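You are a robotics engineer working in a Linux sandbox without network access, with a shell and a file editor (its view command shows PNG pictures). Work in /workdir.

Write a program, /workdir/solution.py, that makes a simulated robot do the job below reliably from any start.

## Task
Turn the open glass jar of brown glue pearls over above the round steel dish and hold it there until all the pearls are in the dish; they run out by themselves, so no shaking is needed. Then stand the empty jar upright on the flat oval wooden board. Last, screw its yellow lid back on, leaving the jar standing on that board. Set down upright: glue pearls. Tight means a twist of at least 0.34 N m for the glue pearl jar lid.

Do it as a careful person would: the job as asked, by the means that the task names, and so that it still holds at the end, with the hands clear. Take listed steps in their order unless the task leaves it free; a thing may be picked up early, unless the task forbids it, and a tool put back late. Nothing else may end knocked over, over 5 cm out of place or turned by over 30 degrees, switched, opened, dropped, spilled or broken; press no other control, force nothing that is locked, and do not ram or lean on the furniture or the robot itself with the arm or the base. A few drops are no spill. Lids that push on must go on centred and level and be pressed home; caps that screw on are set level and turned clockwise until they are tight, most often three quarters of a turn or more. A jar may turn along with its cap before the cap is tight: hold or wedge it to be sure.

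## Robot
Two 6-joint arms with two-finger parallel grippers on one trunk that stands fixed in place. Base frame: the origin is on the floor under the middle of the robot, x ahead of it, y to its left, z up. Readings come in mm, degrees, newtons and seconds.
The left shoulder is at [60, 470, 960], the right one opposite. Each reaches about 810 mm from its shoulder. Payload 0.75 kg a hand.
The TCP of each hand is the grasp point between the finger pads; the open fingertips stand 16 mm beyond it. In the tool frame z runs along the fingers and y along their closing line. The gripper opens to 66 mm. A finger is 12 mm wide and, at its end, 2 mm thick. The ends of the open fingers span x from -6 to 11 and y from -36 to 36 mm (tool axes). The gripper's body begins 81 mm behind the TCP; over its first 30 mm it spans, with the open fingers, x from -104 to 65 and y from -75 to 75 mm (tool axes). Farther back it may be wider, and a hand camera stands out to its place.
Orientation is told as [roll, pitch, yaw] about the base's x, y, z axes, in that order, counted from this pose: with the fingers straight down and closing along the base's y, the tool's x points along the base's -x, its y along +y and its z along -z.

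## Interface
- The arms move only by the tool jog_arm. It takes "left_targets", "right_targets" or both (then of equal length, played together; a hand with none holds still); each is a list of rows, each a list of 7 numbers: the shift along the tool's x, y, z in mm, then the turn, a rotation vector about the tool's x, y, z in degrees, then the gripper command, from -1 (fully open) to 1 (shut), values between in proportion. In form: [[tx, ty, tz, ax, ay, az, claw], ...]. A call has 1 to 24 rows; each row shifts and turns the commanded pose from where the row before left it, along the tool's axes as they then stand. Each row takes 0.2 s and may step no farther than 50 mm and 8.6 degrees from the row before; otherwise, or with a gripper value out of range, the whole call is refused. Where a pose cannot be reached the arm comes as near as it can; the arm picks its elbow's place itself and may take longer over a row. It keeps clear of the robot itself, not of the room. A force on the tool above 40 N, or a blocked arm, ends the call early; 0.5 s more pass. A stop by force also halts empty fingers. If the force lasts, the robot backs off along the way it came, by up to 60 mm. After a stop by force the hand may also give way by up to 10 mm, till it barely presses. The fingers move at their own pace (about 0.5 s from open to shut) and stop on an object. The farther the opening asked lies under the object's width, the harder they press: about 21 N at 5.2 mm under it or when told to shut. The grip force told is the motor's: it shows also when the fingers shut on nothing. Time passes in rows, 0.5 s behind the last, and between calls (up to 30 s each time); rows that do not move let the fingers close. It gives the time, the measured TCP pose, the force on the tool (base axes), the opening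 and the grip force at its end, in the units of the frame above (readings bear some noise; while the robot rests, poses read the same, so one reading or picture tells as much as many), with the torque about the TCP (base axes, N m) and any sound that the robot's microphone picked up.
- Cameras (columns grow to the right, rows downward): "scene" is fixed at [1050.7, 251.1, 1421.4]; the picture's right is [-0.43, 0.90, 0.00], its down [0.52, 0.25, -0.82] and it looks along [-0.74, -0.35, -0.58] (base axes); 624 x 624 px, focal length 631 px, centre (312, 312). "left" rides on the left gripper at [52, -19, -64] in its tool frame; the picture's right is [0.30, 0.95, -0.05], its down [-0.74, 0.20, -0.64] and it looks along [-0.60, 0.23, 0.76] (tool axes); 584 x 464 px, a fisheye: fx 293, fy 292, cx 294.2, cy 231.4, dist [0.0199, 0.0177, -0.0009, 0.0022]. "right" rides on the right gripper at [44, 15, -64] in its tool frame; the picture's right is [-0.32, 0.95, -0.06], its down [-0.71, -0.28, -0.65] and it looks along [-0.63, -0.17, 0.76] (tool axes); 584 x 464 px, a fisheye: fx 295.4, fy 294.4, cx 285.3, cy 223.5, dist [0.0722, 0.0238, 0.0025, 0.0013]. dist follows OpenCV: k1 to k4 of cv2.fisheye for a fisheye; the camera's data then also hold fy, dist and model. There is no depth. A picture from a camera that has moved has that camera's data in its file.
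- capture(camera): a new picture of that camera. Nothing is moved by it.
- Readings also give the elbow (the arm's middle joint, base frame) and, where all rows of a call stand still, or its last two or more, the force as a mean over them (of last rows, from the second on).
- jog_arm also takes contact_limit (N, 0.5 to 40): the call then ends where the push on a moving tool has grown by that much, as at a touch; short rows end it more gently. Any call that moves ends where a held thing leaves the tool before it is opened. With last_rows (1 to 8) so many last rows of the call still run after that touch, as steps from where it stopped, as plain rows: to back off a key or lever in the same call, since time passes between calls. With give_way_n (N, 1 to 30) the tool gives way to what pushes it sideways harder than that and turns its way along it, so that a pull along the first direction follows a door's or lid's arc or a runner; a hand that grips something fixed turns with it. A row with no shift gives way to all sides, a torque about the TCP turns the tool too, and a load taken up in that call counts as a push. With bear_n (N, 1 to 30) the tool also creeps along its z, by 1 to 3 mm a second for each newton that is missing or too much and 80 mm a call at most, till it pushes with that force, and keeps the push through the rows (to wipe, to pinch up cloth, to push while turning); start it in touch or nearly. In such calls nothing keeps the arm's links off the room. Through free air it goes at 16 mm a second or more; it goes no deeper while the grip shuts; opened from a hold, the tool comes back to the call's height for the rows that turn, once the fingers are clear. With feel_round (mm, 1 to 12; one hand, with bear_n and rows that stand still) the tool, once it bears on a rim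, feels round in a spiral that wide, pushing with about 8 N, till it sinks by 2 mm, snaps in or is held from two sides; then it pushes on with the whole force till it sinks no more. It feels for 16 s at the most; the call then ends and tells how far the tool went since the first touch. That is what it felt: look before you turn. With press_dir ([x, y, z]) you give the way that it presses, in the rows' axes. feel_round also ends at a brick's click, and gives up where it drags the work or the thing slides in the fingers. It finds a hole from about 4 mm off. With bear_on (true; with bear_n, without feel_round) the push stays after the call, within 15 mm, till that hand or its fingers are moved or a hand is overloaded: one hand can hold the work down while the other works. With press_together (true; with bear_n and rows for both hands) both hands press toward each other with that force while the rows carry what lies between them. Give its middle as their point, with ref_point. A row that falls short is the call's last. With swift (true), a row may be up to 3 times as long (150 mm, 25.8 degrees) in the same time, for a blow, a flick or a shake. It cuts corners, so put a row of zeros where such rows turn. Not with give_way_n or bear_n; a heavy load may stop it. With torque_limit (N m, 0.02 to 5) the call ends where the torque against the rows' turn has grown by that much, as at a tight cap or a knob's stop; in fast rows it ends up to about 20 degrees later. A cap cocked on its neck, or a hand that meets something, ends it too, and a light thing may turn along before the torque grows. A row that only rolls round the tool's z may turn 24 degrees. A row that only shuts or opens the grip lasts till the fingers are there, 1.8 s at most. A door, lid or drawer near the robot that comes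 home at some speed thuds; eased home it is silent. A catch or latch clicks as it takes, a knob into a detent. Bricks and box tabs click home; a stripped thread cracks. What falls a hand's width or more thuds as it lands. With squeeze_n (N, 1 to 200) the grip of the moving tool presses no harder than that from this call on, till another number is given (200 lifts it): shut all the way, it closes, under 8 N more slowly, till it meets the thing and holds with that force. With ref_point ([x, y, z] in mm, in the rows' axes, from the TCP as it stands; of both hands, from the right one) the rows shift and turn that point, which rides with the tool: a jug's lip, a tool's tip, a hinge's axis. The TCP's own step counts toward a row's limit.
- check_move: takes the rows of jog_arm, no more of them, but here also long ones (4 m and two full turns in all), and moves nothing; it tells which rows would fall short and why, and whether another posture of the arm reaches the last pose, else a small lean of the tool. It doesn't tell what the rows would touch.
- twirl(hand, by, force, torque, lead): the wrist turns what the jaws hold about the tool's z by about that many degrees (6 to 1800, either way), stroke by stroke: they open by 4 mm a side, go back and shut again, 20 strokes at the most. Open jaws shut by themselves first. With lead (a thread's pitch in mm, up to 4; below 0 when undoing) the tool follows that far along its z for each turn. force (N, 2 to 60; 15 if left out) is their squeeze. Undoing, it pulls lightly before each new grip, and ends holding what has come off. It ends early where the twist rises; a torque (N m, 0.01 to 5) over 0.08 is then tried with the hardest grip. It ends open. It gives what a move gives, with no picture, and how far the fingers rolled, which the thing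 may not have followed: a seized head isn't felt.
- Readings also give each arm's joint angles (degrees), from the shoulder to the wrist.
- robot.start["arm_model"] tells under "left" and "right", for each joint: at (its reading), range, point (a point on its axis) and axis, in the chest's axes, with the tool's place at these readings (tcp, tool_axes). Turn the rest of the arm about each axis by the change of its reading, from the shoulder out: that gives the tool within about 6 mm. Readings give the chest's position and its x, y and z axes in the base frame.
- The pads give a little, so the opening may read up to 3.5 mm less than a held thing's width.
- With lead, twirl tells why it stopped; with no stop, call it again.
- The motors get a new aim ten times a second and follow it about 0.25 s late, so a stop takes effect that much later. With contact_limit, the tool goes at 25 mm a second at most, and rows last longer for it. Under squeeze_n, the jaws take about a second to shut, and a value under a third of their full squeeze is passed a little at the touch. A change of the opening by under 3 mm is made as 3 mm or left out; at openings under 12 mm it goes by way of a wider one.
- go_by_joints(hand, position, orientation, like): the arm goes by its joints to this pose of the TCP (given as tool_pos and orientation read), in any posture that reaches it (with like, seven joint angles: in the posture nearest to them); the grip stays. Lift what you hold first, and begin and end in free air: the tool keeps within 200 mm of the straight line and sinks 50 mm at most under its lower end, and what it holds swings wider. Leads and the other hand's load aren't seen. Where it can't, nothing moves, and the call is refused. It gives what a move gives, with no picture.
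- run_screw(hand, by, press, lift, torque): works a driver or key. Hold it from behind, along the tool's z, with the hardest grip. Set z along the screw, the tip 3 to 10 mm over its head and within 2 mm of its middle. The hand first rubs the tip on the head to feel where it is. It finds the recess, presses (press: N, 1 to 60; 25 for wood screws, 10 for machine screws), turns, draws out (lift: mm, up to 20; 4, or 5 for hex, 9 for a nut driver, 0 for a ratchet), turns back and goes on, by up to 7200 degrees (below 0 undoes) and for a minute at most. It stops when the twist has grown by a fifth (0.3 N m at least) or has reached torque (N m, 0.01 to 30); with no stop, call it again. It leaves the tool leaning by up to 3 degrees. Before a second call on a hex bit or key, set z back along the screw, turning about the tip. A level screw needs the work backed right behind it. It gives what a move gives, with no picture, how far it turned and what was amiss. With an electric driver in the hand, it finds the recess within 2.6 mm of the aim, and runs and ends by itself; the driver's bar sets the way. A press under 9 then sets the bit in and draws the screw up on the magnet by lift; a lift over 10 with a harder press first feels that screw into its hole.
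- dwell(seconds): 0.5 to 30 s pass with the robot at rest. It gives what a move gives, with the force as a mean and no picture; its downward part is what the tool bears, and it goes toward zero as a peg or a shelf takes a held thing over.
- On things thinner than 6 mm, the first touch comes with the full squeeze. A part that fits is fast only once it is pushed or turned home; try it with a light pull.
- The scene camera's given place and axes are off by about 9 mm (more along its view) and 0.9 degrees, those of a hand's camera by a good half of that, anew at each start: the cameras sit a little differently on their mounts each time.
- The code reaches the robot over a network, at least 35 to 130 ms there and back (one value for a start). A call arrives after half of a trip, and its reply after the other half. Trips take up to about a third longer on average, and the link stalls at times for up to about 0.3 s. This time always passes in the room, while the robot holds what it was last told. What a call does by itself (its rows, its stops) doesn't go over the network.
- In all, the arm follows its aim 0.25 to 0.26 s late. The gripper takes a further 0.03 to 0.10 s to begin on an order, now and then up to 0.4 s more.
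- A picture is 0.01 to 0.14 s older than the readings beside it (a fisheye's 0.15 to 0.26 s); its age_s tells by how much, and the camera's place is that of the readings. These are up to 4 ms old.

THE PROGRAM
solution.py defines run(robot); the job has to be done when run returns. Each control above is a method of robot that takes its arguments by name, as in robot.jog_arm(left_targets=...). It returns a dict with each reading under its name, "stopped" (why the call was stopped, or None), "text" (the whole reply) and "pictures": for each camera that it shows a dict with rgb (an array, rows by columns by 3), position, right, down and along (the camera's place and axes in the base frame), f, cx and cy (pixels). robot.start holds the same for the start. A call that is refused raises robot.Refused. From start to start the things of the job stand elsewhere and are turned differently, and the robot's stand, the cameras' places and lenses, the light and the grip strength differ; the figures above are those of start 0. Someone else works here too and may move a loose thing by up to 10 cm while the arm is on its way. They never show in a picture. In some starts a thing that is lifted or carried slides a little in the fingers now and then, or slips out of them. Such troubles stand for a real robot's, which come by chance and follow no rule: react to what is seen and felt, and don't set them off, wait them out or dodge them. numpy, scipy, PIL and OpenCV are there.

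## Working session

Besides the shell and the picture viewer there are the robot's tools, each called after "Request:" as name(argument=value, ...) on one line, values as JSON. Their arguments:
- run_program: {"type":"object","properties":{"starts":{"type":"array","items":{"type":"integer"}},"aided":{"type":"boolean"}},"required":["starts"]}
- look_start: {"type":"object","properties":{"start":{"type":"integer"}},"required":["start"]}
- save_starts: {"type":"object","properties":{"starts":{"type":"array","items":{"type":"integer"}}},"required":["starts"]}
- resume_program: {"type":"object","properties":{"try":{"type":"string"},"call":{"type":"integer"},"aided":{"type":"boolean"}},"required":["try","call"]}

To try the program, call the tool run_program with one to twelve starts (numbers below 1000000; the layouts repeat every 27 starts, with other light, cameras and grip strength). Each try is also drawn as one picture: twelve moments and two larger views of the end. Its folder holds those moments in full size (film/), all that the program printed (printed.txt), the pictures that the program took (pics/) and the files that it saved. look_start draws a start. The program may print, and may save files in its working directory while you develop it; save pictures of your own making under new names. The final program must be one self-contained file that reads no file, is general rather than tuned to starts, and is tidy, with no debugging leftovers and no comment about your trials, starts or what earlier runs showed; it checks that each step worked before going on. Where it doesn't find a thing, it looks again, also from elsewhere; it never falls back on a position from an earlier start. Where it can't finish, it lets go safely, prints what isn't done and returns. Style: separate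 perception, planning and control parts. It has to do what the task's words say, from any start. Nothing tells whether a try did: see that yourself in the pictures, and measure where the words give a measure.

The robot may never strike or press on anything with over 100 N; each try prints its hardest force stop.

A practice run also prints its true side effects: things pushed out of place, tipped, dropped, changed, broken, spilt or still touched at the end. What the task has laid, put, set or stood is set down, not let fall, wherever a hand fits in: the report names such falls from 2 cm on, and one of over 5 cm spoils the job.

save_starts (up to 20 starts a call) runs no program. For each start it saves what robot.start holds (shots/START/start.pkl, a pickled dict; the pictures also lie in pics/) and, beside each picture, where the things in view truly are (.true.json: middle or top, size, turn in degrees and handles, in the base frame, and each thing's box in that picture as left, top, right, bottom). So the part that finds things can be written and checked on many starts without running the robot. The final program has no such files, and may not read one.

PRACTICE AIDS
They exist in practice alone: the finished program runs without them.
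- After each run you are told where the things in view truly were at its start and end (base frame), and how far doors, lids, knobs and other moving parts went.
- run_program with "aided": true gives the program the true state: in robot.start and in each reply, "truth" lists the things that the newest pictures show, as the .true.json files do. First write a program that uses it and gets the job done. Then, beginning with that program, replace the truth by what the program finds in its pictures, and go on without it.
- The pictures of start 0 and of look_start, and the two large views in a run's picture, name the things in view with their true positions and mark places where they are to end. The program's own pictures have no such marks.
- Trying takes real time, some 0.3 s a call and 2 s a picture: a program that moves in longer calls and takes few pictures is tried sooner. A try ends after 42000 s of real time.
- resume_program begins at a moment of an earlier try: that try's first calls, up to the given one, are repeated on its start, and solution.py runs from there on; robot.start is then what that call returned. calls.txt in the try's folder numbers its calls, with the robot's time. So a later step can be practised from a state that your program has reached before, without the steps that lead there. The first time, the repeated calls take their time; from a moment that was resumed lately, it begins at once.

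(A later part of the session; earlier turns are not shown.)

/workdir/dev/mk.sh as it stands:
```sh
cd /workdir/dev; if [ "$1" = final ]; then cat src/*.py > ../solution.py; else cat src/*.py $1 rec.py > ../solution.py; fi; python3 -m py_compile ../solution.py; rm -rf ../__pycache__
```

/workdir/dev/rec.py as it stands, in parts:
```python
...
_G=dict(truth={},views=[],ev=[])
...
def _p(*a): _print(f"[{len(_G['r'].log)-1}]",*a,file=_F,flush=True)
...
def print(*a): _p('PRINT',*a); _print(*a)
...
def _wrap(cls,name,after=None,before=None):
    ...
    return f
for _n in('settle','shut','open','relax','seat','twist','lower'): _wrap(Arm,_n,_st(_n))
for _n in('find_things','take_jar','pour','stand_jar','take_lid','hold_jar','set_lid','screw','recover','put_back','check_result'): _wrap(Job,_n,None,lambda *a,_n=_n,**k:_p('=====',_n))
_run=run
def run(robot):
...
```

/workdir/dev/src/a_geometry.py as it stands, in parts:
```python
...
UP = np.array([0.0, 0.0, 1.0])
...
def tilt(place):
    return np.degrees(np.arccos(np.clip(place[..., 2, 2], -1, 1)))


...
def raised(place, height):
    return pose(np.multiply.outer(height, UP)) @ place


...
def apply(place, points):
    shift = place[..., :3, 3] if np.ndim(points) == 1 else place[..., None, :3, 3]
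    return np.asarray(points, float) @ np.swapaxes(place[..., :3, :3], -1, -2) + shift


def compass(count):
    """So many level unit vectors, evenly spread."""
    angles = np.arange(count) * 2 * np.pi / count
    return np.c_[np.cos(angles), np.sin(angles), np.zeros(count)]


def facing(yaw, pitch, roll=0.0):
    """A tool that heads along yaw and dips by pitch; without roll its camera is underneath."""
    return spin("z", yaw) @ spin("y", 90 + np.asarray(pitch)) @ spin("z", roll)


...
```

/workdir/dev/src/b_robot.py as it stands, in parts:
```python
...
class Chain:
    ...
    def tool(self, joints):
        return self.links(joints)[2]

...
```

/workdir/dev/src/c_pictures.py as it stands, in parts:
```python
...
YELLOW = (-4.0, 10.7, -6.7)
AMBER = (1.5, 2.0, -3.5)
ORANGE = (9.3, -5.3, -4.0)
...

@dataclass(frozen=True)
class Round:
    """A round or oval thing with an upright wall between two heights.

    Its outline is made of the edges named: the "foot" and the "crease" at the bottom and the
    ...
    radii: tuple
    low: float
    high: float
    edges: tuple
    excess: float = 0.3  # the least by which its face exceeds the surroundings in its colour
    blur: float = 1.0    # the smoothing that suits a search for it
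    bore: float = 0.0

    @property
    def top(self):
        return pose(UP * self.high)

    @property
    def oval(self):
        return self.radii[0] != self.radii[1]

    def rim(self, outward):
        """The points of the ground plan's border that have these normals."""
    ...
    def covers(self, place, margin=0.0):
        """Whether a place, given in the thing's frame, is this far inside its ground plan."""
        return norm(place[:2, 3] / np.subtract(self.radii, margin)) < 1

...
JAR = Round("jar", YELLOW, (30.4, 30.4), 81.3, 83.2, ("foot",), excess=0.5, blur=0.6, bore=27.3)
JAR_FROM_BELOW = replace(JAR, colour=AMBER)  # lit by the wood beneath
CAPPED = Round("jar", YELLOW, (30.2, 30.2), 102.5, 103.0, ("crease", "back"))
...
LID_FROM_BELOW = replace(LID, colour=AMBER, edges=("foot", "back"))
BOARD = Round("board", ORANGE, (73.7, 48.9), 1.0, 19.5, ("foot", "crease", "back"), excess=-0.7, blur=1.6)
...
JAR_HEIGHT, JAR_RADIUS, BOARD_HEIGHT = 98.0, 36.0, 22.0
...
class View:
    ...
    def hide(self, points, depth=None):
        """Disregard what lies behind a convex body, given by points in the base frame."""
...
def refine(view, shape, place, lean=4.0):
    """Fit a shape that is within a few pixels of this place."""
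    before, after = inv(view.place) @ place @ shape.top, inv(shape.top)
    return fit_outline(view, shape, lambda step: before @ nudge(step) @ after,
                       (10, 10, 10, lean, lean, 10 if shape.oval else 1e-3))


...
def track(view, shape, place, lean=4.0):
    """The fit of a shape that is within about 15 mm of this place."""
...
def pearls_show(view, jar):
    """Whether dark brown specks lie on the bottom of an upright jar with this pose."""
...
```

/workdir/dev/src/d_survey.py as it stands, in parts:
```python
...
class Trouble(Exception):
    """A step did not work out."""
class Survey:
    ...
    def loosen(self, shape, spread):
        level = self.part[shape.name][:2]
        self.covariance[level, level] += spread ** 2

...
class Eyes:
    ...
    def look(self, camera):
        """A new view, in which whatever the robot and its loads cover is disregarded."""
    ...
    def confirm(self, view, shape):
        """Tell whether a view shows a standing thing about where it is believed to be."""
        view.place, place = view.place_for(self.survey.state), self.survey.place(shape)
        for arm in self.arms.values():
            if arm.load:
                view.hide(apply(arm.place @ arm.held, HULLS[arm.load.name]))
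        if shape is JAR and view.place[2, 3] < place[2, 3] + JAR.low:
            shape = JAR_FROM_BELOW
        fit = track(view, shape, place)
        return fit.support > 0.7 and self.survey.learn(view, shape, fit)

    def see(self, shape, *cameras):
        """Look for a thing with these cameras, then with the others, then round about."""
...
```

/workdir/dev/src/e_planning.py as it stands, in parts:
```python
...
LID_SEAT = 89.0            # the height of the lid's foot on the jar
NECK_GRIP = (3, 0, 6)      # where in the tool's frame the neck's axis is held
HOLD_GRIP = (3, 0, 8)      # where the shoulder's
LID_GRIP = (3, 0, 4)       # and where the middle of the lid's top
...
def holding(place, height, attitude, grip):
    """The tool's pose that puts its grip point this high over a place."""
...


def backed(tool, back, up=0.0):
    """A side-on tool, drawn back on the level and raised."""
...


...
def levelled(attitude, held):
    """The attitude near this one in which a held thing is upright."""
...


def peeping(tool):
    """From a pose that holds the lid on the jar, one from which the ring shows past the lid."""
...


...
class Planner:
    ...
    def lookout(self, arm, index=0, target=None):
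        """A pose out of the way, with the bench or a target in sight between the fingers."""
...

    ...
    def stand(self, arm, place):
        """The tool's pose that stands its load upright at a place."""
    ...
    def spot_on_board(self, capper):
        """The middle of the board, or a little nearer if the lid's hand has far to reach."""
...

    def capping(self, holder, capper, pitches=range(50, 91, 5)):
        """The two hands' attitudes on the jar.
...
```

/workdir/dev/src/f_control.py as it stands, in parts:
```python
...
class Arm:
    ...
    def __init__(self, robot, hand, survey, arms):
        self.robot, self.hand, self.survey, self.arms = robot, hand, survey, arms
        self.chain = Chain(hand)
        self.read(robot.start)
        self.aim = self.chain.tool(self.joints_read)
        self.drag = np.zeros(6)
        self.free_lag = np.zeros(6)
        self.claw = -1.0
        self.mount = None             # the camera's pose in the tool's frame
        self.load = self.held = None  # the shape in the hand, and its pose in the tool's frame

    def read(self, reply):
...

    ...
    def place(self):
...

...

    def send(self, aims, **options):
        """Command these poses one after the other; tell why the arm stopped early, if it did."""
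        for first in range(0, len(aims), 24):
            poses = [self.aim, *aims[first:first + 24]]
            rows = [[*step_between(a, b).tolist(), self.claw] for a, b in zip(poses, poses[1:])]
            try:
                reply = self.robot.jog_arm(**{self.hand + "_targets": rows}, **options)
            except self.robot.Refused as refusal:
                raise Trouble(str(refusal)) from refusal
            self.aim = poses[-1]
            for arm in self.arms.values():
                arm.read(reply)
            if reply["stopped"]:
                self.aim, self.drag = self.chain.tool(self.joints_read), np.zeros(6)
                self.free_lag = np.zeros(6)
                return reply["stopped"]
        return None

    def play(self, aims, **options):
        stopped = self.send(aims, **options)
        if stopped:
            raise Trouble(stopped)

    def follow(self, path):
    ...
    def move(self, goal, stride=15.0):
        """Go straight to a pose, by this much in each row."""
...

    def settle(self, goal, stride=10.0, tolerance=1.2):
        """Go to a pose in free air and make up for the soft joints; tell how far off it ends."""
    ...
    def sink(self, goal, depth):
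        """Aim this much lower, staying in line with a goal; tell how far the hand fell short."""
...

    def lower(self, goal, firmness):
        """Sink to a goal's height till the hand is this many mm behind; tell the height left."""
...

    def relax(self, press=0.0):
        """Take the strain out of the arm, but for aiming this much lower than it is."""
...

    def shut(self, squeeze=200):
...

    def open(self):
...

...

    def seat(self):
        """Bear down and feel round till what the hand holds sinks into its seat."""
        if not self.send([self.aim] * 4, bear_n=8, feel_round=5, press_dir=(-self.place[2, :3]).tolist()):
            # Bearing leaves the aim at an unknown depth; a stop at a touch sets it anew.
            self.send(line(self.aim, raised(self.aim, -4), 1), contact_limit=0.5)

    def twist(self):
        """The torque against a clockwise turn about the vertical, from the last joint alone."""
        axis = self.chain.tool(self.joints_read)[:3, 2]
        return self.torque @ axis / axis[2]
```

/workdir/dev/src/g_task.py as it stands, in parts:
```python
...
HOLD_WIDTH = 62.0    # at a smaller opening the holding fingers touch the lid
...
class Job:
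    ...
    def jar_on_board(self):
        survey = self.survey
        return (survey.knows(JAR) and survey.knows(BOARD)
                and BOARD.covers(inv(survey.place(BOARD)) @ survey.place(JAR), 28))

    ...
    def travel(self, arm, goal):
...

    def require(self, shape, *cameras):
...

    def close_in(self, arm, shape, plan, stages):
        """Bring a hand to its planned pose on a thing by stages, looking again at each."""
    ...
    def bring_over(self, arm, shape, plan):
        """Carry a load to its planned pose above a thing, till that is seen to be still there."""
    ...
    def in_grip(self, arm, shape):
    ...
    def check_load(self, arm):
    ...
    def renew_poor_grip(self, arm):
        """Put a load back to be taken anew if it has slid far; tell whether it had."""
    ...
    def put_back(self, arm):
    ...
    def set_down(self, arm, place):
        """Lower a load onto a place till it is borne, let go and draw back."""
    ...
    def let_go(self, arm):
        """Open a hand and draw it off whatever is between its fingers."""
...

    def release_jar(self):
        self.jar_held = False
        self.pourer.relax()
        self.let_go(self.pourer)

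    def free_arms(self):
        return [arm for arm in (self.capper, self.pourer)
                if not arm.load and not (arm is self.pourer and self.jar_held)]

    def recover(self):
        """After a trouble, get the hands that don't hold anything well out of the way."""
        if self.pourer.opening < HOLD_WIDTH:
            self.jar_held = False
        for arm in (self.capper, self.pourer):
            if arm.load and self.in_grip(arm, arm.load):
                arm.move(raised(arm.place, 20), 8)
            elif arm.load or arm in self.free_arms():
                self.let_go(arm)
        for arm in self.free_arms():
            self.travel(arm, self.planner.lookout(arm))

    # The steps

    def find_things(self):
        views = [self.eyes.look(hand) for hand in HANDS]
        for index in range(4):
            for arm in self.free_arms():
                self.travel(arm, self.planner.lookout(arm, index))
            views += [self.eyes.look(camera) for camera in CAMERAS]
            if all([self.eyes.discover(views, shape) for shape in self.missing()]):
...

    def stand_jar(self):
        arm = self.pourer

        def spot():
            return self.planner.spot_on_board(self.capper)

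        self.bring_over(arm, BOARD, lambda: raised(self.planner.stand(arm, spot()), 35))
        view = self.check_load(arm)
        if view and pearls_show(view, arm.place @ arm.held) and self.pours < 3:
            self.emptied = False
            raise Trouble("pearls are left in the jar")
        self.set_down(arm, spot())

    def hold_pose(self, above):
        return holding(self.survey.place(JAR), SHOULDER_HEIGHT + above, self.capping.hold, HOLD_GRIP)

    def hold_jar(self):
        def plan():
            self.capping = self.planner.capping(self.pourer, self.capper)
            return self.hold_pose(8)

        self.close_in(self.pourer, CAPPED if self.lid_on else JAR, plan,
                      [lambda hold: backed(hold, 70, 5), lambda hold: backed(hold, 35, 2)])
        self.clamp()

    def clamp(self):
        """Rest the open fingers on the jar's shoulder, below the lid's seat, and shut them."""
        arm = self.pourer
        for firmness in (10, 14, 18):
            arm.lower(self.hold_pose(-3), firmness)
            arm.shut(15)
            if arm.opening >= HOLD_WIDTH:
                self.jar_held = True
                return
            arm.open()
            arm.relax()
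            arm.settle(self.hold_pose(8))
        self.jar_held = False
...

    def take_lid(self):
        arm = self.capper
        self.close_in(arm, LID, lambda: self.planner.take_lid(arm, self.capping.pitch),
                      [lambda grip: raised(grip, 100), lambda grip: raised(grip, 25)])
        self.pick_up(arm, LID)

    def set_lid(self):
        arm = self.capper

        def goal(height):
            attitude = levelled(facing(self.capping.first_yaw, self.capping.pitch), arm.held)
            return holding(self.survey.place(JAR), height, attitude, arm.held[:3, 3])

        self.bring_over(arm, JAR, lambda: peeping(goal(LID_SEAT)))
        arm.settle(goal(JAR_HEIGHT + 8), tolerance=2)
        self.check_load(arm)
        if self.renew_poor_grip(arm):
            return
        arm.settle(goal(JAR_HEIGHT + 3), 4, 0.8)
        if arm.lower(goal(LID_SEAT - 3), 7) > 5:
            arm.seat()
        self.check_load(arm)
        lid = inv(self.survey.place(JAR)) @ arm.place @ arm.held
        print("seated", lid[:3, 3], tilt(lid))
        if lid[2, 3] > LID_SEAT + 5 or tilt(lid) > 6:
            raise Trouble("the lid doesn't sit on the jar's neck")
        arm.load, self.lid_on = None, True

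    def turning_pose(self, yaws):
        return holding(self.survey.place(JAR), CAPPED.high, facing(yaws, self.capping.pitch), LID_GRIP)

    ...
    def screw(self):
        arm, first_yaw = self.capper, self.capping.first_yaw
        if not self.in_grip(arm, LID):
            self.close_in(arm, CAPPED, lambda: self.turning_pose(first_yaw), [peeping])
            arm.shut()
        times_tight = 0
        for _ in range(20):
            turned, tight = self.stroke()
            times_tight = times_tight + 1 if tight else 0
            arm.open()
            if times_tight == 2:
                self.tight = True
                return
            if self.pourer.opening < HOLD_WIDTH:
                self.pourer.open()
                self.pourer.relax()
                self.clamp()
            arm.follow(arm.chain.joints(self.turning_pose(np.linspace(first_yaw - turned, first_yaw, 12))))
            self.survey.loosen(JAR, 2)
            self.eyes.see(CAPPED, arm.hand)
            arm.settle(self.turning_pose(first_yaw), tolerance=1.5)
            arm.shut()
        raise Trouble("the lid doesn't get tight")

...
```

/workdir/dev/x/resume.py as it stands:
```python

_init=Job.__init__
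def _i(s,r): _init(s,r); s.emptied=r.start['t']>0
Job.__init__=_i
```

```bash
cd /workdir/dev; cp -r src src_v2; python3 - <<'E'
import re
def sub(f,a,b,n=1):
    s=open(f).read(); assert s.count(a)>=1,(f,a); open(f,'w').write(s.replace(a,b) if n==0 else s.replace(a,b,n))
sub('src/c_pictures.py','AMBER = (1.5, 2.0, -3.5)','AMBER = (4.0, 0.0, -4.0)')
sub('src/e_planning.py','HOLD_GRIP = (3, 0, 8) ','HOLD_GRIP = (3, 0, 4) ')
s=open('src/d_survey.py').read()
s=s.rstrip('\n')+'''

    def see_lid_from_below(self, holder, capper):
        """The held lid's pose in the jar's frame, as the camera under the jar's neck sees both."""
        view, jar = self.look(holder.hand), self.survey.place(JAR)
        ring = track(view, JAR_FROM_BELOW, jar)
        for piece in RING_PIECES:
            view.hide(apply(view.place @ ring.seen, piece), 0)
        lid = track(view, LID_FROM_BELOW, capper.place @ capper.held, lean=8)
        lid = refine(view, LID_FROM_BELOW, view.place @ lid.seen, lean=8)
        if min(ring.support, lid.support) > 0.55:
            capper.held = inv(capper.place) @ jar @ inv(ring.seen) @ lid.seen
        return inv(jar) @ capper.place @ capper.held


'''
s=s.replace('''

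@dataclass
class Sighting''','''
RING_PIECES = np.stack([np.roll(radius * compass(24), end, axis=0) + UP * height for end in (0, 1)
                        for radius in (JAR.bore, JAR.radii[0]) for height in (JAR.low, JAR.high)], axis=1)


@dataclass
class Sighting''',1).replace(']])}\n\nRING',']])}\nRING').replace('UP])}\n\nRING','UP])}\nRING')
open('src/d_survey.py','w').write(s)

f='src/f_control.py'
sub(f,'''        self.read(robot.start)
        self.aim = self.chain.tool(self.joints_read)
        self.drag = np.zeros(6)
        self.free_lag = np.zeros(6)
''','''        self.read(robot.start)
        self.aim_at_rest()
''')
sub(f,'''    @property
    def joints(self):''','''    def aim_at_rest(self):
        """Note that the arm is told to stay where it is, as at the start and after any stop."""
        self.aim = self.chain.tool(self.joints_read)
        self.drag = np.zeros(6)      # which way each joint last moved, from -1 to 1
        self.free_lag = np.zeros(6)  # how far the joints sag behind the aim in free air

    @property
    def joints(self):''')
sub(f,'''            if reply["stopped"]:
                self.aim, self.drag = self.chain.tool(self.joints_read), np.zeros(6)
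                self.free_lag = np.zeros(6)
                return reply["stopped"]
        return None

    def play(self, aims, **options):
        stopped = self.send(aims, **options)
        if stopped:
            raise Trouble(stopped)
''','''                if reply["stopped"]:
                    arm.aim_at_rest()
            if reply["stopped"]:
                raise Trouble(reply["stopped"])
''')
sub(f,'''    def send(self, aims, **options):
        """Command these poses one after the other; tell why the arm stopped early, if it did."""''','''    def play(self, aims, **options):
        """Command these poses one after the other."""''')
s=open(f).read(); a=s.index('    def seat('); b=s.index('    def twist('); open(f,'w').write(s[:a]+s[b:])

f='src/g_task.py'
s=open(f).read()
def block(s,start,end,new):
    a=s.index(start); b=s.index(end,a); return s[:a]+new+s[b:]
s=block(s,'    def release_jar','    def free_arms','''    def release_jar(self):
        """Lift the holding fingers off the jar's shoulder, then draw them back."""
        arm, self.jar_held = self.pourer, False
        arm.open()
        arm.relax()
        arm.settle(raised(arm.place, 8), 3, 2)
        self.let_go(arm)

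''')
s=block(s,'    def recover','    # The steps','''    def recover(self):
        """After a trouble, get the hands that don't hold anything well out of the way."""
        for arm in (self.capper, self.pourer):
            if arm.load and self.in_grip(arm, arm.load):
                arm.move(raised(arm.place, 20), 8)
                continue
            if arm is self.pourer and self.jar_held:
                self.release_jar()
            else:
                self.let_go(arm)
            self.travel(arm, self.planner.lookout(arm))

''')
s=block(s,'    def stand_jar','    def hold_pose','''    def stand_jar(self):
        arm = self.pourer

        def spot():
            return self.planner.spot_on_board(self.capper)

        self.bring_over(arm, BOARD, lambda: raised(self.planner.stand(arm, spot()), 25))
        self.set_down(arm, spot())
        if pearls_show(self.eyes.look(arm.hand), self.survey.place(JAR)) and self.pours < 3:
            print("Pearls are left in the jar.")
            self.emptied = False

''')
s=block(s,'    def hold_jar','    def take_lid','''    def hold_jar(self):
        """Press the open fingers onto the jar's shoulder, below the lid's seat, and shut them."""
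        arm = self.pourer

        def plan():
            self.capping = self.planner.capping(arm, self.capper)
            return self.hold_pose(8)

        if self.capper.load:
            self.put_back(self.capper)
        self.close_in(arm, CAPPED if self.lid_on else JAR, plan,
                      [lambda hold: backed(hold, 70, 5), lambda hold: backed(hold, 35, 2)])
        self.jar_held = True
        arm.lower(self.hold_pose(-8), 5)
        for _ in range(5):
            arm.sink(self.hold_pose(0), 5)
        arm.shut()
        if arm.opening < HOLD_WIDTH:
            raise Trouble("the jar isn't held by its shoulder")

''')
s=block(s,'    def set_lid','    def turning_pose','''    def lid_pose(self, height):
        """The tool's pose that holds the lid level and centred, at this height over the jar's foot."""
        attitude = levelled(facing(self.capping.first_yaw, self.capping.pitch), self.capper.held)
        return holding(self.survey.place(JAR), height, attitude, self.capper.held[:3, 3])

    def centre_lid(self):
        for _ in range(6):
            lid = self.eyes.see_lid_from_below(self.pourer, self.capper)
            if norm(lid[:2, 3]) < 0.8 and tilt(lid) < 1.5 and lid[2, 3] < JAR_HEIGHT + 5:
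                return
            self.capper.settle(self.lid_pose(JAR_HEIGHT + 3), 4, 0.7)

    def lower_lid(self):
        """Ease the lid down over the neck; tell whether it is seen to sit there."""
        owed = 0.0
        while owed < 10:
            owed = max(owed + self.capper.sink(self.lid_pose(LID_SEAT), 3), 0)
            lid = self.eyes.see_lid_from_below(self.pourer, self.capper)
            if lid[2, 3] < LID_SEAT + 1.5:
                return tilt(lid) < 3.5 and norm(lid[:2, 3]) < 3
        return False

    def set_lid(self):
        arm = self.capper
        self.bring_over(arm, JAR, lambda: peeping(self.lid_pose(LID_SEAT)))
        for _ in range(4):
            arm.settle(self.lid_pose(JAR_HEIGHT + 9), 5, 2)
            self.check_load(arm)
            if self.renew_poor_grip(arm):
                return
            self.centre_lid()
            if self.lower_lid():
                arm.sink(arm.place, 3)
                arm.load, self.lid_on = None, True
                return
            arm.relax()
        raise Trouble("the lid doesn't sit on the jar's neck")

''')
s=s.replace('''            if self.pourer.opening < HOLD_WIDTH:
                self.pourer.open()
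                self.pourer.relax()
                self.clamp()
''','''            if self.pourer.opening < HOLD_WIDTH + 2:
                self.pourer.open()
                self.pourer.shut()
''').replace('''            self.survey.loosen(JAR, 2)
            self.eyes.see(CAPPED, arm.hand)
''','''            self.survey.loosen(JAR, 1)
            self.require(CAPPED, self.pourer.hand, arm.hand)
''')
s=s.replace('''BOARD.covers(inv(survey.place(BOARD)) @ survey.place(JAR), 28))''','''BOARD.covers(inv(survey.place(BOARD)) @ survey.place(JAR), 15 if self.lid_on else 28))''')
open(f,'w').write(s)
sub('src/d_survey.py','if shape is JAR and view.place[2, 3] < place[2, 3] + JAR.low:','if shape.name == "jar" and view.place[2, 3] < place[2, 3] + JAR.low:')
sub('rec.py',"'seat','twist','lower'","'twist','lower'")
sub('rec.py',"_run=run",'''def _below(lid,e,h,c):
    v=_G['views'][-1]; T=_G['truth']; f,_=_G['fit']; _G['ev']+=[(v.idx,'load','LID_FROM_BELOW',f.seen,True)]
    R=[x[2] for x in _G['r'].log if c.hand+'_force' in x[2]][-1]
    _p(f'  {v.cam[0]}#{v.idx} below s{f.support:.2f}',lid[:3,3],f'tilt {tilt(lid):.1f} true',np.subtract(T['lid']['centre'],T['jar']['centre'])+[0,0,41.5] if T else '',T and T['lid']['tilt'],'F',R[c.hand+'_force'])
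_wrap(Eyes,'see_lid_from_below',_below)
_run=run''')
E
sh mk.sh x/resume.py
```

```text
(no output)
```

Request:
run_program(starts=[0,1,2,3,4,5,6,7,8,9,10,11], aided=true)

```text
start 0: the simulator could not run this start; take another

start 1: the program ran to its end; ended at 343 s after 216 calls; force stops 0; side effects: none; picture: runs/030_start1/film.png
truly, at the start (base frame, mm): glue pearl jar middle [336.0, -169.0, 847.0], turned 7.0 degrees; screw dish middle [458.0, -232.0, 816.0], turned 113.0 degrees; oval beech plaque middle [453.0, 75.0, 809.0], turned 111.0 degrees; glue pearl jar lid middle [418.0, 257.0, 805.0], turned -52.0 degrees; turner wax stick middle [566.0, -13.0, 808.0], turned 142.0 degrees
truly, at the end (base frame, mm): glue pearl jar middle [453.0, 81.0, 869.0], turned -9.0 degrees; screw dish middle [458.0, -232.0, 816.0], turned 113.0 degrees; oval beech plaque middle [453.0, 74.0, 809.0], turned 111.0 degrees; glue pearl jar lid middle [453.0, 81.0, 914.0], turned 61.0 degrees; crepe rubber cleaning stick middle [625.0, 268.0, 815.0], turned 96.0 degrees
Trouble: stopped in row 1 (right hand): the held thing left the tool; the commanded pose is now the measured one

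start 2: the program ran to its end; ended at 358 s after 220 calls; force stops 0; side effects: pearl jar/cap was dropped, not set down; pearl jar was dropped, not set down; picture: runs/030_start2/film.png
truly, at the start (base frame, mm): glue pearl jar middle [436.0, -103.0, 842.0], turned -97.0 degrees; screw dish middle [477.0, -255.0, 811.0], turned -63.0 degrees; oval beech plaque middle [347.0, 20.0, 804.0], turned 92.0 degrees; glue pearl jar lid middle [459.0, 175.0, 800.0], turned 2.0 degrees; turner wax stick middle [520.0, -55.0, 803.0], turned 97.0 degrees; crepe rubber cleaning stick middle [579.0, 200.0, 810.0], turned 65.0 degrees
truly, at the end (base frame, mm): glue pearl jar middle [292.0, -119.0, 842.0], turned -66.0 degrees; screw dish middle [477.0, -255.0, 811.0], turned -63.0 degrees; oval beech plaque middle [348.0, 20.0, 804.0], turned 92.0 degrees; glue pearl jar lid middle [292.0, -119.0, 887.0], turned -162.0 degrees; crepe rubber cleaning stick middle [579.0, 200.0, 810.0], turned 65.0 degrees; turner wax stick middle [520.0, -55.0, 803.0], turned 97.0 degrees
Trouble: stopped in row 6 (right hand): the held thing left the tool; the commanded pose is now the measured one
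Trouble: stopped in row 1 (right hand): the held thing left the tool; the commanded pose is now the measured one
Trouble: the jar isn't in the grip
Not done: jar on the board

start 3: the simulator could not run this start; take another

start 4: the program ran to its end; ended at 307 s after 194 calls; force stops 0; side effects: none; picture: runs/030_start4/film.png
truly, at the start (base frame, mm): glue pearl jar middle [364.0, -142.0, 845.0], turned -58.0 degrees; screw dish middle [451.0, -288.0, 814.0], turned 64.0 degrees; oval beech plaque middle [356.0, 17.0, 807.0], turned -5.0 degrees; glue pearl jar lid middle [440.0, 216.0, 804.0], turned -7.0 degrees; turner wax stick middle [521.0, -3.0, 806.0], turned 33.0 degrees; crepe rubber cleaning stick middle [602.0, 233.0, 814.0], turned 120.0 degrees
truly, at the end (base frame, mm): glue pearl jar middle [361.0, 19.0, 867.0], turned -68.0 degrees; screw dish middle [451.0, -288.0, 814.0], turned 64.0 degrees; oval beech plaque middle [357.0, 17.0, 807.0], turned -5.0 degrees; glue pearl jar lid middle [361.0, 19.0, 912.0], turned 167.0 degrees; crepe rubber cleaning stick middle [602.0, 233.0, 814.0], turned 120.0 degrees; turner wax stick middle [521.0, -3.0, 806.0], turned 33.0 degrees

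start 5: the program ran to its end; ended at 287 s after 175 calls; force stops 0; side effects: none; picture: runs/030_start5/film.png
truly, at the start (base frame, mm): glue pearl jar middle [324.0, -60.0, 839.0], turned 17.0 degrees; screw dish middle [382.0, -206.0, 808.0], turned -169.0 degrees; oval beech plaque middle [356.0, 83.0, 801.0], turned 18.0 degrees; glue pearl jar lid middle [449.0, 259.0, 798.0], turned -4.0 degrees; turner wax stick middle [517.0, -30.0, 800.0], turned 111.0 degrees
truly, at the end (base frame, mm): glue pearl jar middle [361.0, 85.0, 861.0], turned 16.0 degrees; screw dish middle [382.0, -206.0, 808.0], turned -169.0 degrees; oval beech plaque middle [357.0, 83.0, 801.0], turned 18.0 degrees; glue pearl jar lid middle [361.0, 85.0, 906.0], turned 150.0 degrees; crepe rubber cleaning stick middle [587.0, 325.0, 808.0], turned 88.0 degrees; turner wax stick middle [517.0, -30.0, 800.0], turned 111.0 degrees

start 6: the simulator could not run this start; take another

start 7: the simulator could not run this start; take another

start 8: the program ran to its end; ended at 398 s after 264 calls; force stops 0; side effects: none; picture: runs/030_start8/film.png
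truly, at the start (base frame, mm): glue pearl jar middle [386.0, -62.0, 849.0], turned 111.0 degrees; screw dish middle [488.0, -311.0, 818.0], turned 51.0 degrees; oval beech plaque middle [515.0, 48.0, 811.0], turned -41.0 degrees; glue pearl jar lid middle [479.0, 196.0, 807.0], turned 40.0 degrees; turner wax stick middle [597.0, -103.0, 810.0], turned 128.0 degrees
truly, at the end (base frame, mm): glue pearl jar middle [504.0, 60.0, 871.0], turned 87.0 degrees; screw dish middle [488.0, -311.0, 818.0], turned 51.0 degrees; oval beech plaque middle [515.0, 48.0, 811.0], turned -41.0 degrees; glue pearl jar lid middle [504.0, 60.0, 916.0], turned 118.0 degrees; turner wax stick middle [597.0, -103.0, 810.0], turned 128.0 degrees; crepe rubber cleaning stick middle [639.0, 137.0, 817.0], turned 104.0 degrees
Trouble: stopped in row 6 (right hand): the held thing left the tool; the commanded pose is now the measured one

start 9: the simulator could not run this start; take another

start 10: the simulator could not run this start; take another

start 11: the program ran to its end; ended at 362 s after 230 calls; force stops 0; side effects: none; picture: runs/030_start11/film.png
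truly, at the start (base frame, mm): glue pearl jar middle [330.0, -224.0, 852.0], turned -53.0 degrees; screw dish middle [545.0, -254.0, 821.0], turned 75.0 degrees; oval beech plaque middle [439.0, 74.0, 814.0], turned -109.0 degrees; glue pearl jar lid middle [400.0, 236.0, 811.0], turned 5.0 degrees; turner wax stick middle [503.0, -51.0, 813.0], turned 26.0 degrees; crepe rubber cleaning stick middle [530.0, 261.0, 821.0], turned 127.0 degrees
truly, at the end (base frame, mm): glue pearl jar middle [441.0, 76.0, 874.0], turned -58.0 degrees; screw dish middle [545.0, -254.0, 821.0], turned 75.0 degrees; oval beech plaque middle [439.0, 73.0, 814.0], turned -109.0 degrees; glue pearl jar lid middle [441.0, 76.0, 919.0], turned 128.0 degrees; crepe rubber cleaning stick middle [530.0, 261.0, 821.0], turned 127.0 degrees; turner wax stick middle [503.0, -51.0, 813.0], turned 26.0 degrees
Trouble: stopped in row 6 (right hand): the held thing left the tool; the commanded pose is now the measured one
```

```bash
cd /workdir/runs; ls -d 030*; ls 030_start0 2>/dev/null; df -h /workdir | tail -1; free -m; grep -vE "twist|settle" 030_start2/dbg.txt | cut -c1-190 | head -130
```

```text
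030_start0
030_start1
030_start10
030_start11
030_start2
030_start3
030_start4
030_start5
030_start6
030_start7
030_start8
030_start9
dbg.txt
pics
printed.txt
solution.py
/dev/vda        252G  2.8G   79G   4% /
               total        used        free      shared  buff/cache   available
Mem:            3984         334        3679          13         189        3649
Swap:              0           0           0
[0] ===== find_things
[7]   s#2 jar ok v1.00 s1.00 q1.00 top [ 454.8 -106.7  797.9] n [-3.6  0.4] -> [ 451.  -106.5  795.6] err [15.  -3.5  2.6]
[7]   r#4 jar ok v1.00 s0.99 q0.99 top [ 450.5 -127.3  779. ] n [1.1 5.4] -> [ 451.4 -106.1  794.6] err [15.4 -3.1  1.6]
[7]   r#1 jar ok v0.42 s1.00 q1.00 top [ 447.5 -130.   787.5] n [2.4 6. ] -> [ 451.9 -105.   796.2] err [15.9 -2.   3.2]
[7] discover jar True 0 jar[436, -103, 842]y-97t0
[7]   l#0 lid ok v1.00 s1.00 q1.00 top [467.8 167.7 797.8] n [-2.   0.1] -> [459.5 166.9 795.2] err [ 0.5 -8.1  2.2]
[7]   l#3 lid ok v1.00 s1.00 q1.00 top [464.5 172.8 794.1] n [-2.1 -0.8] -> [454.2 167.  792.7] err [-4.8 -8.  -0.3]
[7]   s#2 lid ok v1.00 s0.98 q0.98 top [474.6 172.5 792.4] n [-1.5 -0.8] -> [465.8 172.9 791.3] err [ 6.8 -2.1 -1.7]
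[7]   r#1 lid ok v1.00 s1.00 q0.90 top [479.3 166.9 794.7] n [-2.7  1.6] -> [465.1 175.4 792.9] err [ 6.1  0.4 -0.1]
[7] discover lid True 0 lid[459, 175, 800]y2t0
[7]   s#2 board ok v1.00 s1.00 q1.00 top [346.8  22.6 779.5] n [ 2.4 -3.1] -> [354.4  20.8 791.7] err [ 7.4  0.8 -1.3]
[7]   l#0 board ok v0.95 s0.96 q0.96 top [351.8  19.  795.2] n [-0.4 -2.1] -> [352.2  20.2 791.8] err [ 5.2  0.2 -1.2]
[7]   r#1 board ok v1.00 s0.80 q0.80 top [353.   22.8 791.2] n [-3.5 -0.3] -> [351.3  20.7 792.4] err [ 4.3  0.7 -0.6]
[7]   r#4 board ok v0.50 s0.98 q0.98 top [356.1  33.  777.6] n [-0.2 -1.3] -> [351.1  20.7 791.4] err [ 4.1  0.7 -1.6]
[7] discover board True 0 board[347, 20, 804]y92t0
[7]   s#2 dish ok v1.00 s1.00 q1.00 top [ 482.6 -252.9  797.1] n [-0.9  1.7] -> [ 480.4 -253.2  791.9] err [ 3.4  1.8 -1.1]
[7]   r#1 dish ok v1.00 s0.97 q0.97 top [ 477.8 -253.9  801.9] n [0.7 1.5] -> [ 480.8 -251.9  793.5] err [3.8 3.1 0.5]
[7]   r#4 dish ok v0.76 s0.93 q0.93 top [ 480.8 -255.9  797.9] n [0.4 0.5] -> [ 481.1 -253.3  793.3] err [4.1 1.7 0.3]
[7]   l#0 dish ok v0.35 s0.99 q0.99 top [ 487.2 -262.7  781.5] n [-2.4 -1.1] -> [ 481.7 -254.3  794.5] err [4.7 0.7 1.5]
[7] discover dish True 0 dish[477, -255, 811]y-63t0
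[7] ===== take_jar
[11]   r#5 jar ok v1.00 s1.00 q1.00 top [434.6 -95.6 797.1] n [1.  0.9] -> [ 440.5 -100.9  793.8] err [4.5 2.1 0.8]
[13]   r#6 jar ok v1.00 s1.00 q1.00 top [439.9 -99.1 791.5] n [-0.6  0.6] -> [ 440.3 -101.1  792.4] err [ 4.3  1.9 -0.6]
[15]   r#7 jar ok v1.00 s0.96 q0.96 top [ 440.8 -100.   793.1] n [-0.   1.1] -> [ 440.8 -100.6  792.5] err [ 4.8  2.4 -0.5]
[16] shut r t36  [ 439.8 -107.1  884.3] F [-10  -8   5] w [65.9, 53.6] jar[436, -103, 842]y-97t0 lid[459, 175, 800]y2t0
[17]   r#8 load jar ok w53.6 slid-1.5 [ 5.  -0.4  4.4] pitch 21.8 roll -0.3 tilt 1.3 jar[436, -103, 842]y-97t0
[18] STOP stopped in row 6 (right hand): the held thing left the tool; the commanded pose is now the measured one {}
[18] PRINT Trouble: stopped in row 6 (right hand): the held thing left the tool; the commanded pose is now the measured one
[18] ===== recover
[19] STOP stopped in row 1 (right hand): the held thing left the tool; the commanded pose is now the measured one {}
[19] PRINT Trouble: stopped in row 1 (right hand): the held thing left the tool; the commanded pose is now the measured one
[19] ===== pour
[20]   s#9 dish ok v0.88 s1.00 q1.00 top [ 485.6 -251.2  799.9] n [-0.6  0.7] -> [ 483.4 -252.4  792.8] err [ 6.4  2.6 -0.2]
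[21] PRINT Trouble: the jar isn't in the grip
[21] ===== recover
[22] open l t44  [ 310.8  270.1 1050.7] F [-1  1 -2] w [65.9, 0.0] jar[434, -102, 842]y-94t0 lid[459, 175, 800]y2t0
[25] open r t51  [ 479.9 -257.9  948.6] F [-5  1  4] w [65.9, 65.9] jar[434, -102, 842]y-94t0 lid[459, 175, 800]y2t0
[28] ===== find_things
[35]   s#12 jar ok v1.00 s1.00 q1.00 top [ 440.3 -100.   796.2] n [-1.7  0.4] -> [ 438.9 -100.1  792.7] err [ 4.9  1.9 -0.3]
[35]   r#11 jar ok v0.58 s0.93 q0.93 top [446.2 -96.2 780.6] n [-1.6  6.5] -> [439.1 -99.8 793.1] err [5.1 2.2 0.1]
[35]   r#14 jar ok v0.60 s0.91 q0.91 top [ 427.9 -110.7  806.1] n [3.  3.9] -> [439.3 -99.6 793.5] err [5.3 2.4 0.5]
[35] discover jar True 0 jar[434, -102, 842]y-94t0
[35] ===== take_jar
[39]   r#15 jar ok v1.00 s0.99 q0.99 top [439.1 -99.6 793.8] n [1.  0.8] -> [439.5 -99.5 794. ] err [5.5 2.5 1. ]
[41]   r#16 jar ok v1.00 s0.91 q0.91 top [439.  -98.5 793.5] n [-0.4  0.8] -> [439.5 -99.2 793.9] err [5.5 2.8 0.9]
[48]   r#17 jar ok v1.00 s0.97 q0.97 top [439.5 -99.4 796.1] n [-0.3  0.7] -> [439.6 -99.  794.4] err [5.6 3.  1.4]
[51]   r#18 jar ok v1.00 s0.94 q0.94 top [439.  -99.6 791.6] n [0.  0.4] -> [439.4 -99.3 794.4] err [5.4 2.7 1.4]
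[52] shut r t89  [ 437.5 -104.9  887.8] F [-7 -4  8] w [65.9, 53.3] jar[433, -102, 842]y-94t0 lid[459, 175, 800]y2t0
[53]   r#19 load jar ok w53.3 slid0.1 [ 3.7 -0.4  5.2] pitch 21.6 roll -0.3 tilt 1.1 jar[433, -102, 842]y-94t0
[55]   r#20 load jar ok w53.3 slid-0.0 [ 3.8 -0.4  5.2] pitch 21.8 roll -0.3 tilt 1.4 jar[433, -103, 882]y-94t0
[55] ===== pour
[56]   s#21 dish ok v0.89 s1.00 q1.00 top [ 486.3 -249.8  801.9] n [-0.6  0.2] -> [ 483.8 -251.2  794.5] err [6.8 3.8 1.5]
[58]   r#22 load jar ok w53.3 slid0.2 [ 3.5 -0.6  5.3] pitch 22.3 roll -0.6 tilt 1.0 jar[482, -255, 912]y-107t1
[61]   s#23 dish ok v0.68 s0.98 q0.98 top [ 485.5 -250.5  798.7] n [-1.6  2. ] -> [ 483.8 -251.1  794.5] err [6.8 3.9 1.5]
[61]   l#24 dish ok v0.74 s0.91 q0.91 top [ 486.9 -261.9  789.8] n [-0.9 -0.6] -> [ 483.7 -251.2  794.5] err [6.7 3.8 1.5]
[61]   r#25 dish ok v0.54 s1.00 q1.00 top [ 483.2 -252.3  794.7] n [ 1.3 -1.3] -> [ 483.4 -251.4  794.6] err [6.4 3.6 1.6]
[64]   r#26 load jar ok w53.3 slid0.2 [ 3.3 -0.7  4.6] pitch 22.4 roll -1.1 tilt 65.6 jar[532, -263, 891]y-90t64
[70]   r#27 load jar ok w52.9 slid0.3 [ 2.8 -0.1  4.3] pitch 28.9 roll 0.3 tilt 156.3 jar[488, -233, 941]y-133t156
[73]   r#28 load jar ok w52.9 slid1.0 [ 1.7 -0.5  4. ] pitch 33.6 roll -0.5 tilt 11.2 jar[482, -252, 924]y-103t11
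[73] ===== stand_jar
[74]   s#29 board ok v1.00 s0.96 q0.96 top [348.2  23.8 785.8] n [ 1.6 -4.9] -> [352.9  22.7 794.5] err [5.9 2.7 1.5]
[76]   r#30 load jar ok w53.3 slid3.3 [ 0.3 -0.5  6. ] pitch 29.9 roll -1.1 tilt 4.5 jar[349, 19, 884]y-81t1
[79]   s#31 board ok v0.80 s0.95 q0.95 top [348.6  23.8 786.2] n [ 1.9 -4.4] -> [353.3  22.5 794.4] err [6.3 2.5 1.4]
[79]   l#32 board ok v0.71 s0.95 q0.95 top [352.3  22.7 797.5] n [-0.6  3.5] -> [353.2  22.5 794.5] err [6.2 2.5 1.5]
[79]   r#33 board ok v0.43 s1.00 q1.00 top [353.5  22.4 793.1] n [-0.1 -0. ] -> [353.2  22.5 794.5] err [6.2 2.5 1.5]
[81]   r#34 load jar ok w52.9 slid3.6 [ 0.1 -0.6  6.1] pitch 30.3 roll -1.2 tilt 0.6 jar[349, 21, 876]y-81t5
[86] lower r t147 16.58 [354.1  18.6 915.1] F [4 6 6] w [65.9, 52.9] jar[349, 23, 866]y-81t4 lid[459, 175, 800]y2t0
[87] relax r t148  [353.8  19.4 916.1] F [ 0  4 -1] w [65.9, 52.9] jar[349, 24, 867]y-81t4 lid[459, 175, 800]y2t0
[88] open r t150  [354.2  19.5 916.4] F [ 6  5 -2] w [65.9, 65.9] jar[348, 27, 864]y-81t0 lid[459, 175, 800]y2t0
[90]   r#35 jar ok v1.00 s0.94 q0.94 top [352.7  30.1 815.4] n [-0.3  0.3] -> [353.7  28.8 816.3] err [5.7 1.8 1.3]
[91] ===== hold_jar
[91] capping pitch 90 stroke 70
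[94]   r#37 jar ok v1.00 s0.92 q0.89 top [353.   32.2 816.1] n [-0.3  0.1] -> [353.6  29.8 816.1] err [5.6 2.8 1.1]
[96]   r#38 jar ok v1.00 s0.90 q0.90 top [353.9  29.4 815.9] n [-0.1  0.1] -> [353.7  29.6 816.2] err [5.7 2.6 1.2]
[98]   r#39 jar ok v0.84 s0.98 q0.92 top [354.1  28.9 815.7] n [0. 0.] -> [353.8  29.3 816.2] err [5.8 2.3 1.2]
[105] lower r t176 4.5 [355.5  25.9 895.7] F [-13 -12  11] w [65.9, 65.9] jar[348, 27, 864]y-81t0 lid[459, 175, 800]y2t0
[111] shut r t183  [356.2  26.8 895.2] F [ 7  7 18] w [65.9, 65.9] jar[349, 28, 864]y-82t0 lid[459, 175, 800]y2t0
[111] ===== take_lid
[113]   l#40 lid ok v1.00 s0.99 q0.99 top [463.4 178.6 793.8] n [-1.6 -1. ] -> [464.1 177.7 794.5] err [5.1 2.7 1.5]
[115]   l#41 lid ok v1.00 s1.00 q1.00 top [462.9 177.8 796.1] n [-0. -0.] -> [463.7 177.8 795.1] err [4.7 2.8 2.1]
[117]   l#42 lid ok v0.88 s0.99 q0.99 top [463.1 177.6 795.4] n [-0.1 -0.2] -> [463.5 177.8 795.2] err [4.5 2.8 2.2]
[118] shut l t223  [465.7 175.9 812.7] F [-2  3  6] w [60.5, 65.9] jar[349, 28, 864]y-82t0 lid[458, 175, 801]y2t0
[119]   l#43 load lid ok w60.5 slid-1.2 [3.8 0.  2.8] pitch 89.9 roll -0.1 tilt 0.5 lid[458, 175, 801]y2t0
[121]   l#44 load lid ok w60.5 slid-1.5 [3.8 0.2 2.5] pitch 89.4 roll 0.1 tilt 1.1 lid[458, 175, 842]y2t1
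[121] ===== set_lid
[122]   s#45 jar ok v0.82 s0.98 q0.98 top [355.1  30.7 819.4] n [-1.7  0.9] -> [353.5  30.3 816.9] err [4.5 2.3 1.9]
[124]   l#46 load lid ok w60.5 slid-1.2 [3.9 0.2 2.8] pitch 89.6 roll 0.2 tilt 1.2 lid[362, 45, 957]y92t2
[127]   s#47 jar ok v0.30 s0.80 q0.80 top [359.1  29.2 826.7] n [ 1.7 -0.3] -> [353.5  30.4 816.9] err [3.5 2.4 1.9]
[127]   l#48 jar ok v0.51 s1.00 q1.00 top [354.   28.9 816. ] n [ 1.9 -0.5] -> [353.5  30.2 817.1] err [3.5 2.2 2.1]
[127]   r#49 jar ok v1.00 s0.90 q0.88 top [355.6  30.7 816.7] n [-0.  -1.2] -> [354.3  30.6 816.9] err [4.3 2.6 1.9]
[131]   l#50 load lid NOT SEEN w60.5 slid-1.2 [3.9 0.2 2.8] pitch 89.6 roll 0.2 tilt 0.4 lid[350, 29, 931]y92t1
[132]   r#51 below s1.00 [  0.7   0.1 107.6] tilt 2.1 true [  0.    1.  108.5] 1 F [-13.2, 19.9, -4.5]
[138]   r#52 below s0.98 [  0.1   0.  101.6] tilt 0.7 true [  0.    1.  102.5] 2 F [-3.5, 3.3, 2.1]
[140]   r#53 below s0.98 [ 1.   0.5 97.9] tilt 0.7 true [ 0.   1.  99.5] 1 F [-12.0, 18.6, -4.9]
[142]   r#54 below s0.98 [-0.6 -0.1 92.5] tilt 0.5 true [-1.   1.  93.5] 1 F [14.2, -22.1, 1.7]
[144]   r#55 below s0.98 [-0.1  0.3 90.7] tilt 0.9 true [-1.   0.  91.5] 1 F [15.1, -20.7, 1.8]
[146]   r#56 below s0.96 [-0.2 -0.2 89.9] tilt 1.0 true [ 0.   0.  89.5] 0 F [-11.0, 19.2, -3.4]
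[147] ===== screw
[155] open l t263  [357.7  29.2 921.9] F [-14  19  -4] w [65.9, 65.9] jar[350, 28, 864]y-82t0 lid[350, 28, 911]y23t0
[158]   r#57 jar ok v1.00 s0.82 q0.52 top [355.1  30.4 815.8] n [-0.8 -1.9] -> [354.6  30.6 816.7] err [4.6 2.6 1.7]
[158]   l#58 jar ok v0.82 s0.78 q0.78 top [354.3  30.3 816.7] n [-0.5  0.5] -> [354.3  30.6 816.6] err [4.3 2.6 1.6]
[160] shut l t269  [355.4  32.5 925.4] F [  9 -15   0] w [59.8, 65.9] jar[350, 28, 864]y-82t0 lid[350, 28, 911]y24t0
[168] open l t279  [356.5  30.7 925.3] F [-13  19  -5] w [65.9, 65.9] jar[350, 28, 864]y-82t0 lid[350, 28, 910]y-46t0
[171]   r#59 jar ok v1.00 s0.82 q0.48 top [354.7  31.5 817.2] n [-0.1 -1.2] -> [354.6  31.  816.4] err [4.6 3.  1.4]
[171]   l#60 jar ok v0.85 s0.82 q0.82 top [354.5  30.6 815.4] n [-0.6  0.6] -> [354.4  30.8 816.3] err [4.4 2.8 1.3]
[173] shut l t286  [355.9  33.8 923.4] F [  8 -11   0] w [59.4, 65.9] jar[350, 28, 864]y-82t0 lid[350, 29, 911]y-46t0
[181] open l t295  [357.5  30.  923.2] F [-9 15 -3] w [65.9, 65.9] jar[350, 28, 864]y-82t0 lid[350, 28, 910]y-116t0
[184]   r#61 jar ok v1.00 s0.73 q0.43 top [354.9  31.2 816.4] n [ 0.4 -1.2] -> [354.7  31.  816.2] err [4.7 3.  1.2]
[184]   l#62 jar ok v0.85 s0.79 q0.79 top [354.5  30.9 814.8] n [-0.7  0.4] -> [354.5  30.9 816.1] err [4.5 2.9 1.1]
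[186] shut l t302  [355.6  32.8 924.3] F [-11  17   0] w [60.1, 65.9] jar[350, 28, 864]y-82t0 lid[350, 28, 910]y-116t0
[193] open l t310  [356.6  31.5 923.8] F [-5  8 -1] w [65.9, 65.9] jar[350, 28, 864]y-82t0 lid[350, 28, 909]y-173t0
[196]   r#63 jar ok v1.00 s0.75 q0.44 top [354.5  30.7 815.7] n [ 0.1 -1.5] -> [354.4  30.8 815.9] err [4.4 2.8 0.9]
[196]   l#64 jar ok v0.88 s0.83 q0.83 top [354.6  31.1 814.6] n [-0.6  0.4] -> [354.4  30.9 815.8] err [4.4 2.9 0.8]
[198] shut l t317  [355.4  33.8 923.3] F [-4  7 -7] w [59.8, 65.9] jar[350, 29, 864]y-82t0 lid[350, 29, 909]y-173t0
[200] open l t319  [356.3  33.3 925.4] F [-10  15  -4] w [65.9, 65.5] jar[350, 29, 864]y-84t0 lid[350, 29, 909]y-180t0
[200] ===== check_result
[201] open l t320  [356.3  33.3 925.4] F [-10  16  -4] w [65.9, 65.5] jar[350, 29, 864]y-84t0 lid[350, 29, 909]y-180t0
[203] open r t323  [354.7  27.5 895.5] F [ 1  3 20] w [65.9, 66.2] jar[350, 29, 864]y-84t0 lid[350, 29, 909]y-180t0
[204] relax r t325  [354.4  27.7 895.1] F [10  7 -5] w [65.9, 66.2] jar[350, 29, 864]y-84t0 lid[350, 29, 909]y-180t0
[207] open r t329  [354.5  27.1 902.9] F [ -2   0 -11] w [65.9, 66.2] jar[350, 28, 872]y-84t0 lid[350, 28, 917]y180t0
[211] SOUND heard: thud
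[214]   s#65 jar NOT SEEN v1.00 s0.00
[214]   l#66 jar NOT SEEN v1.00 s0.00
[214]   r#67 jar NOT SEEN v1.00 s0.06
[214]   r#67 jar ok v1.00 s1.00 q1.00 top [ 298.7 -115.2  790.1] n [-0.5  0.5] -> [ 298.9 -115.9  793.8] err [6.9 3.1 0.8]
[214]   l#66 jar ok v1.00 s1.00 q1.00 top [ 296.2 -117.2  791. ] n [-0.6  0.1] -> [ 298.  -115.5  793.6] err [6.  3.5 0.6]
[214]   s#65 jar ok v1.00 s1.00 q1.00 top [ 303.5 -116.1  803.6] n [-0.7  0.4] -> [ 297.6 -116.3  793.7] err [5.6 2.7 0.7]
[214] discover jar True 2 jar[292, -119, 842]y-66t0
[214] ===== recover
[215] open l t346  [ 308.7  271.6 1058.3] F [ 10 -10   7] w [65.9, 65.9] jar[292, -119, 842]y-66t0 lid[292, -119, 887]y-162t0
```

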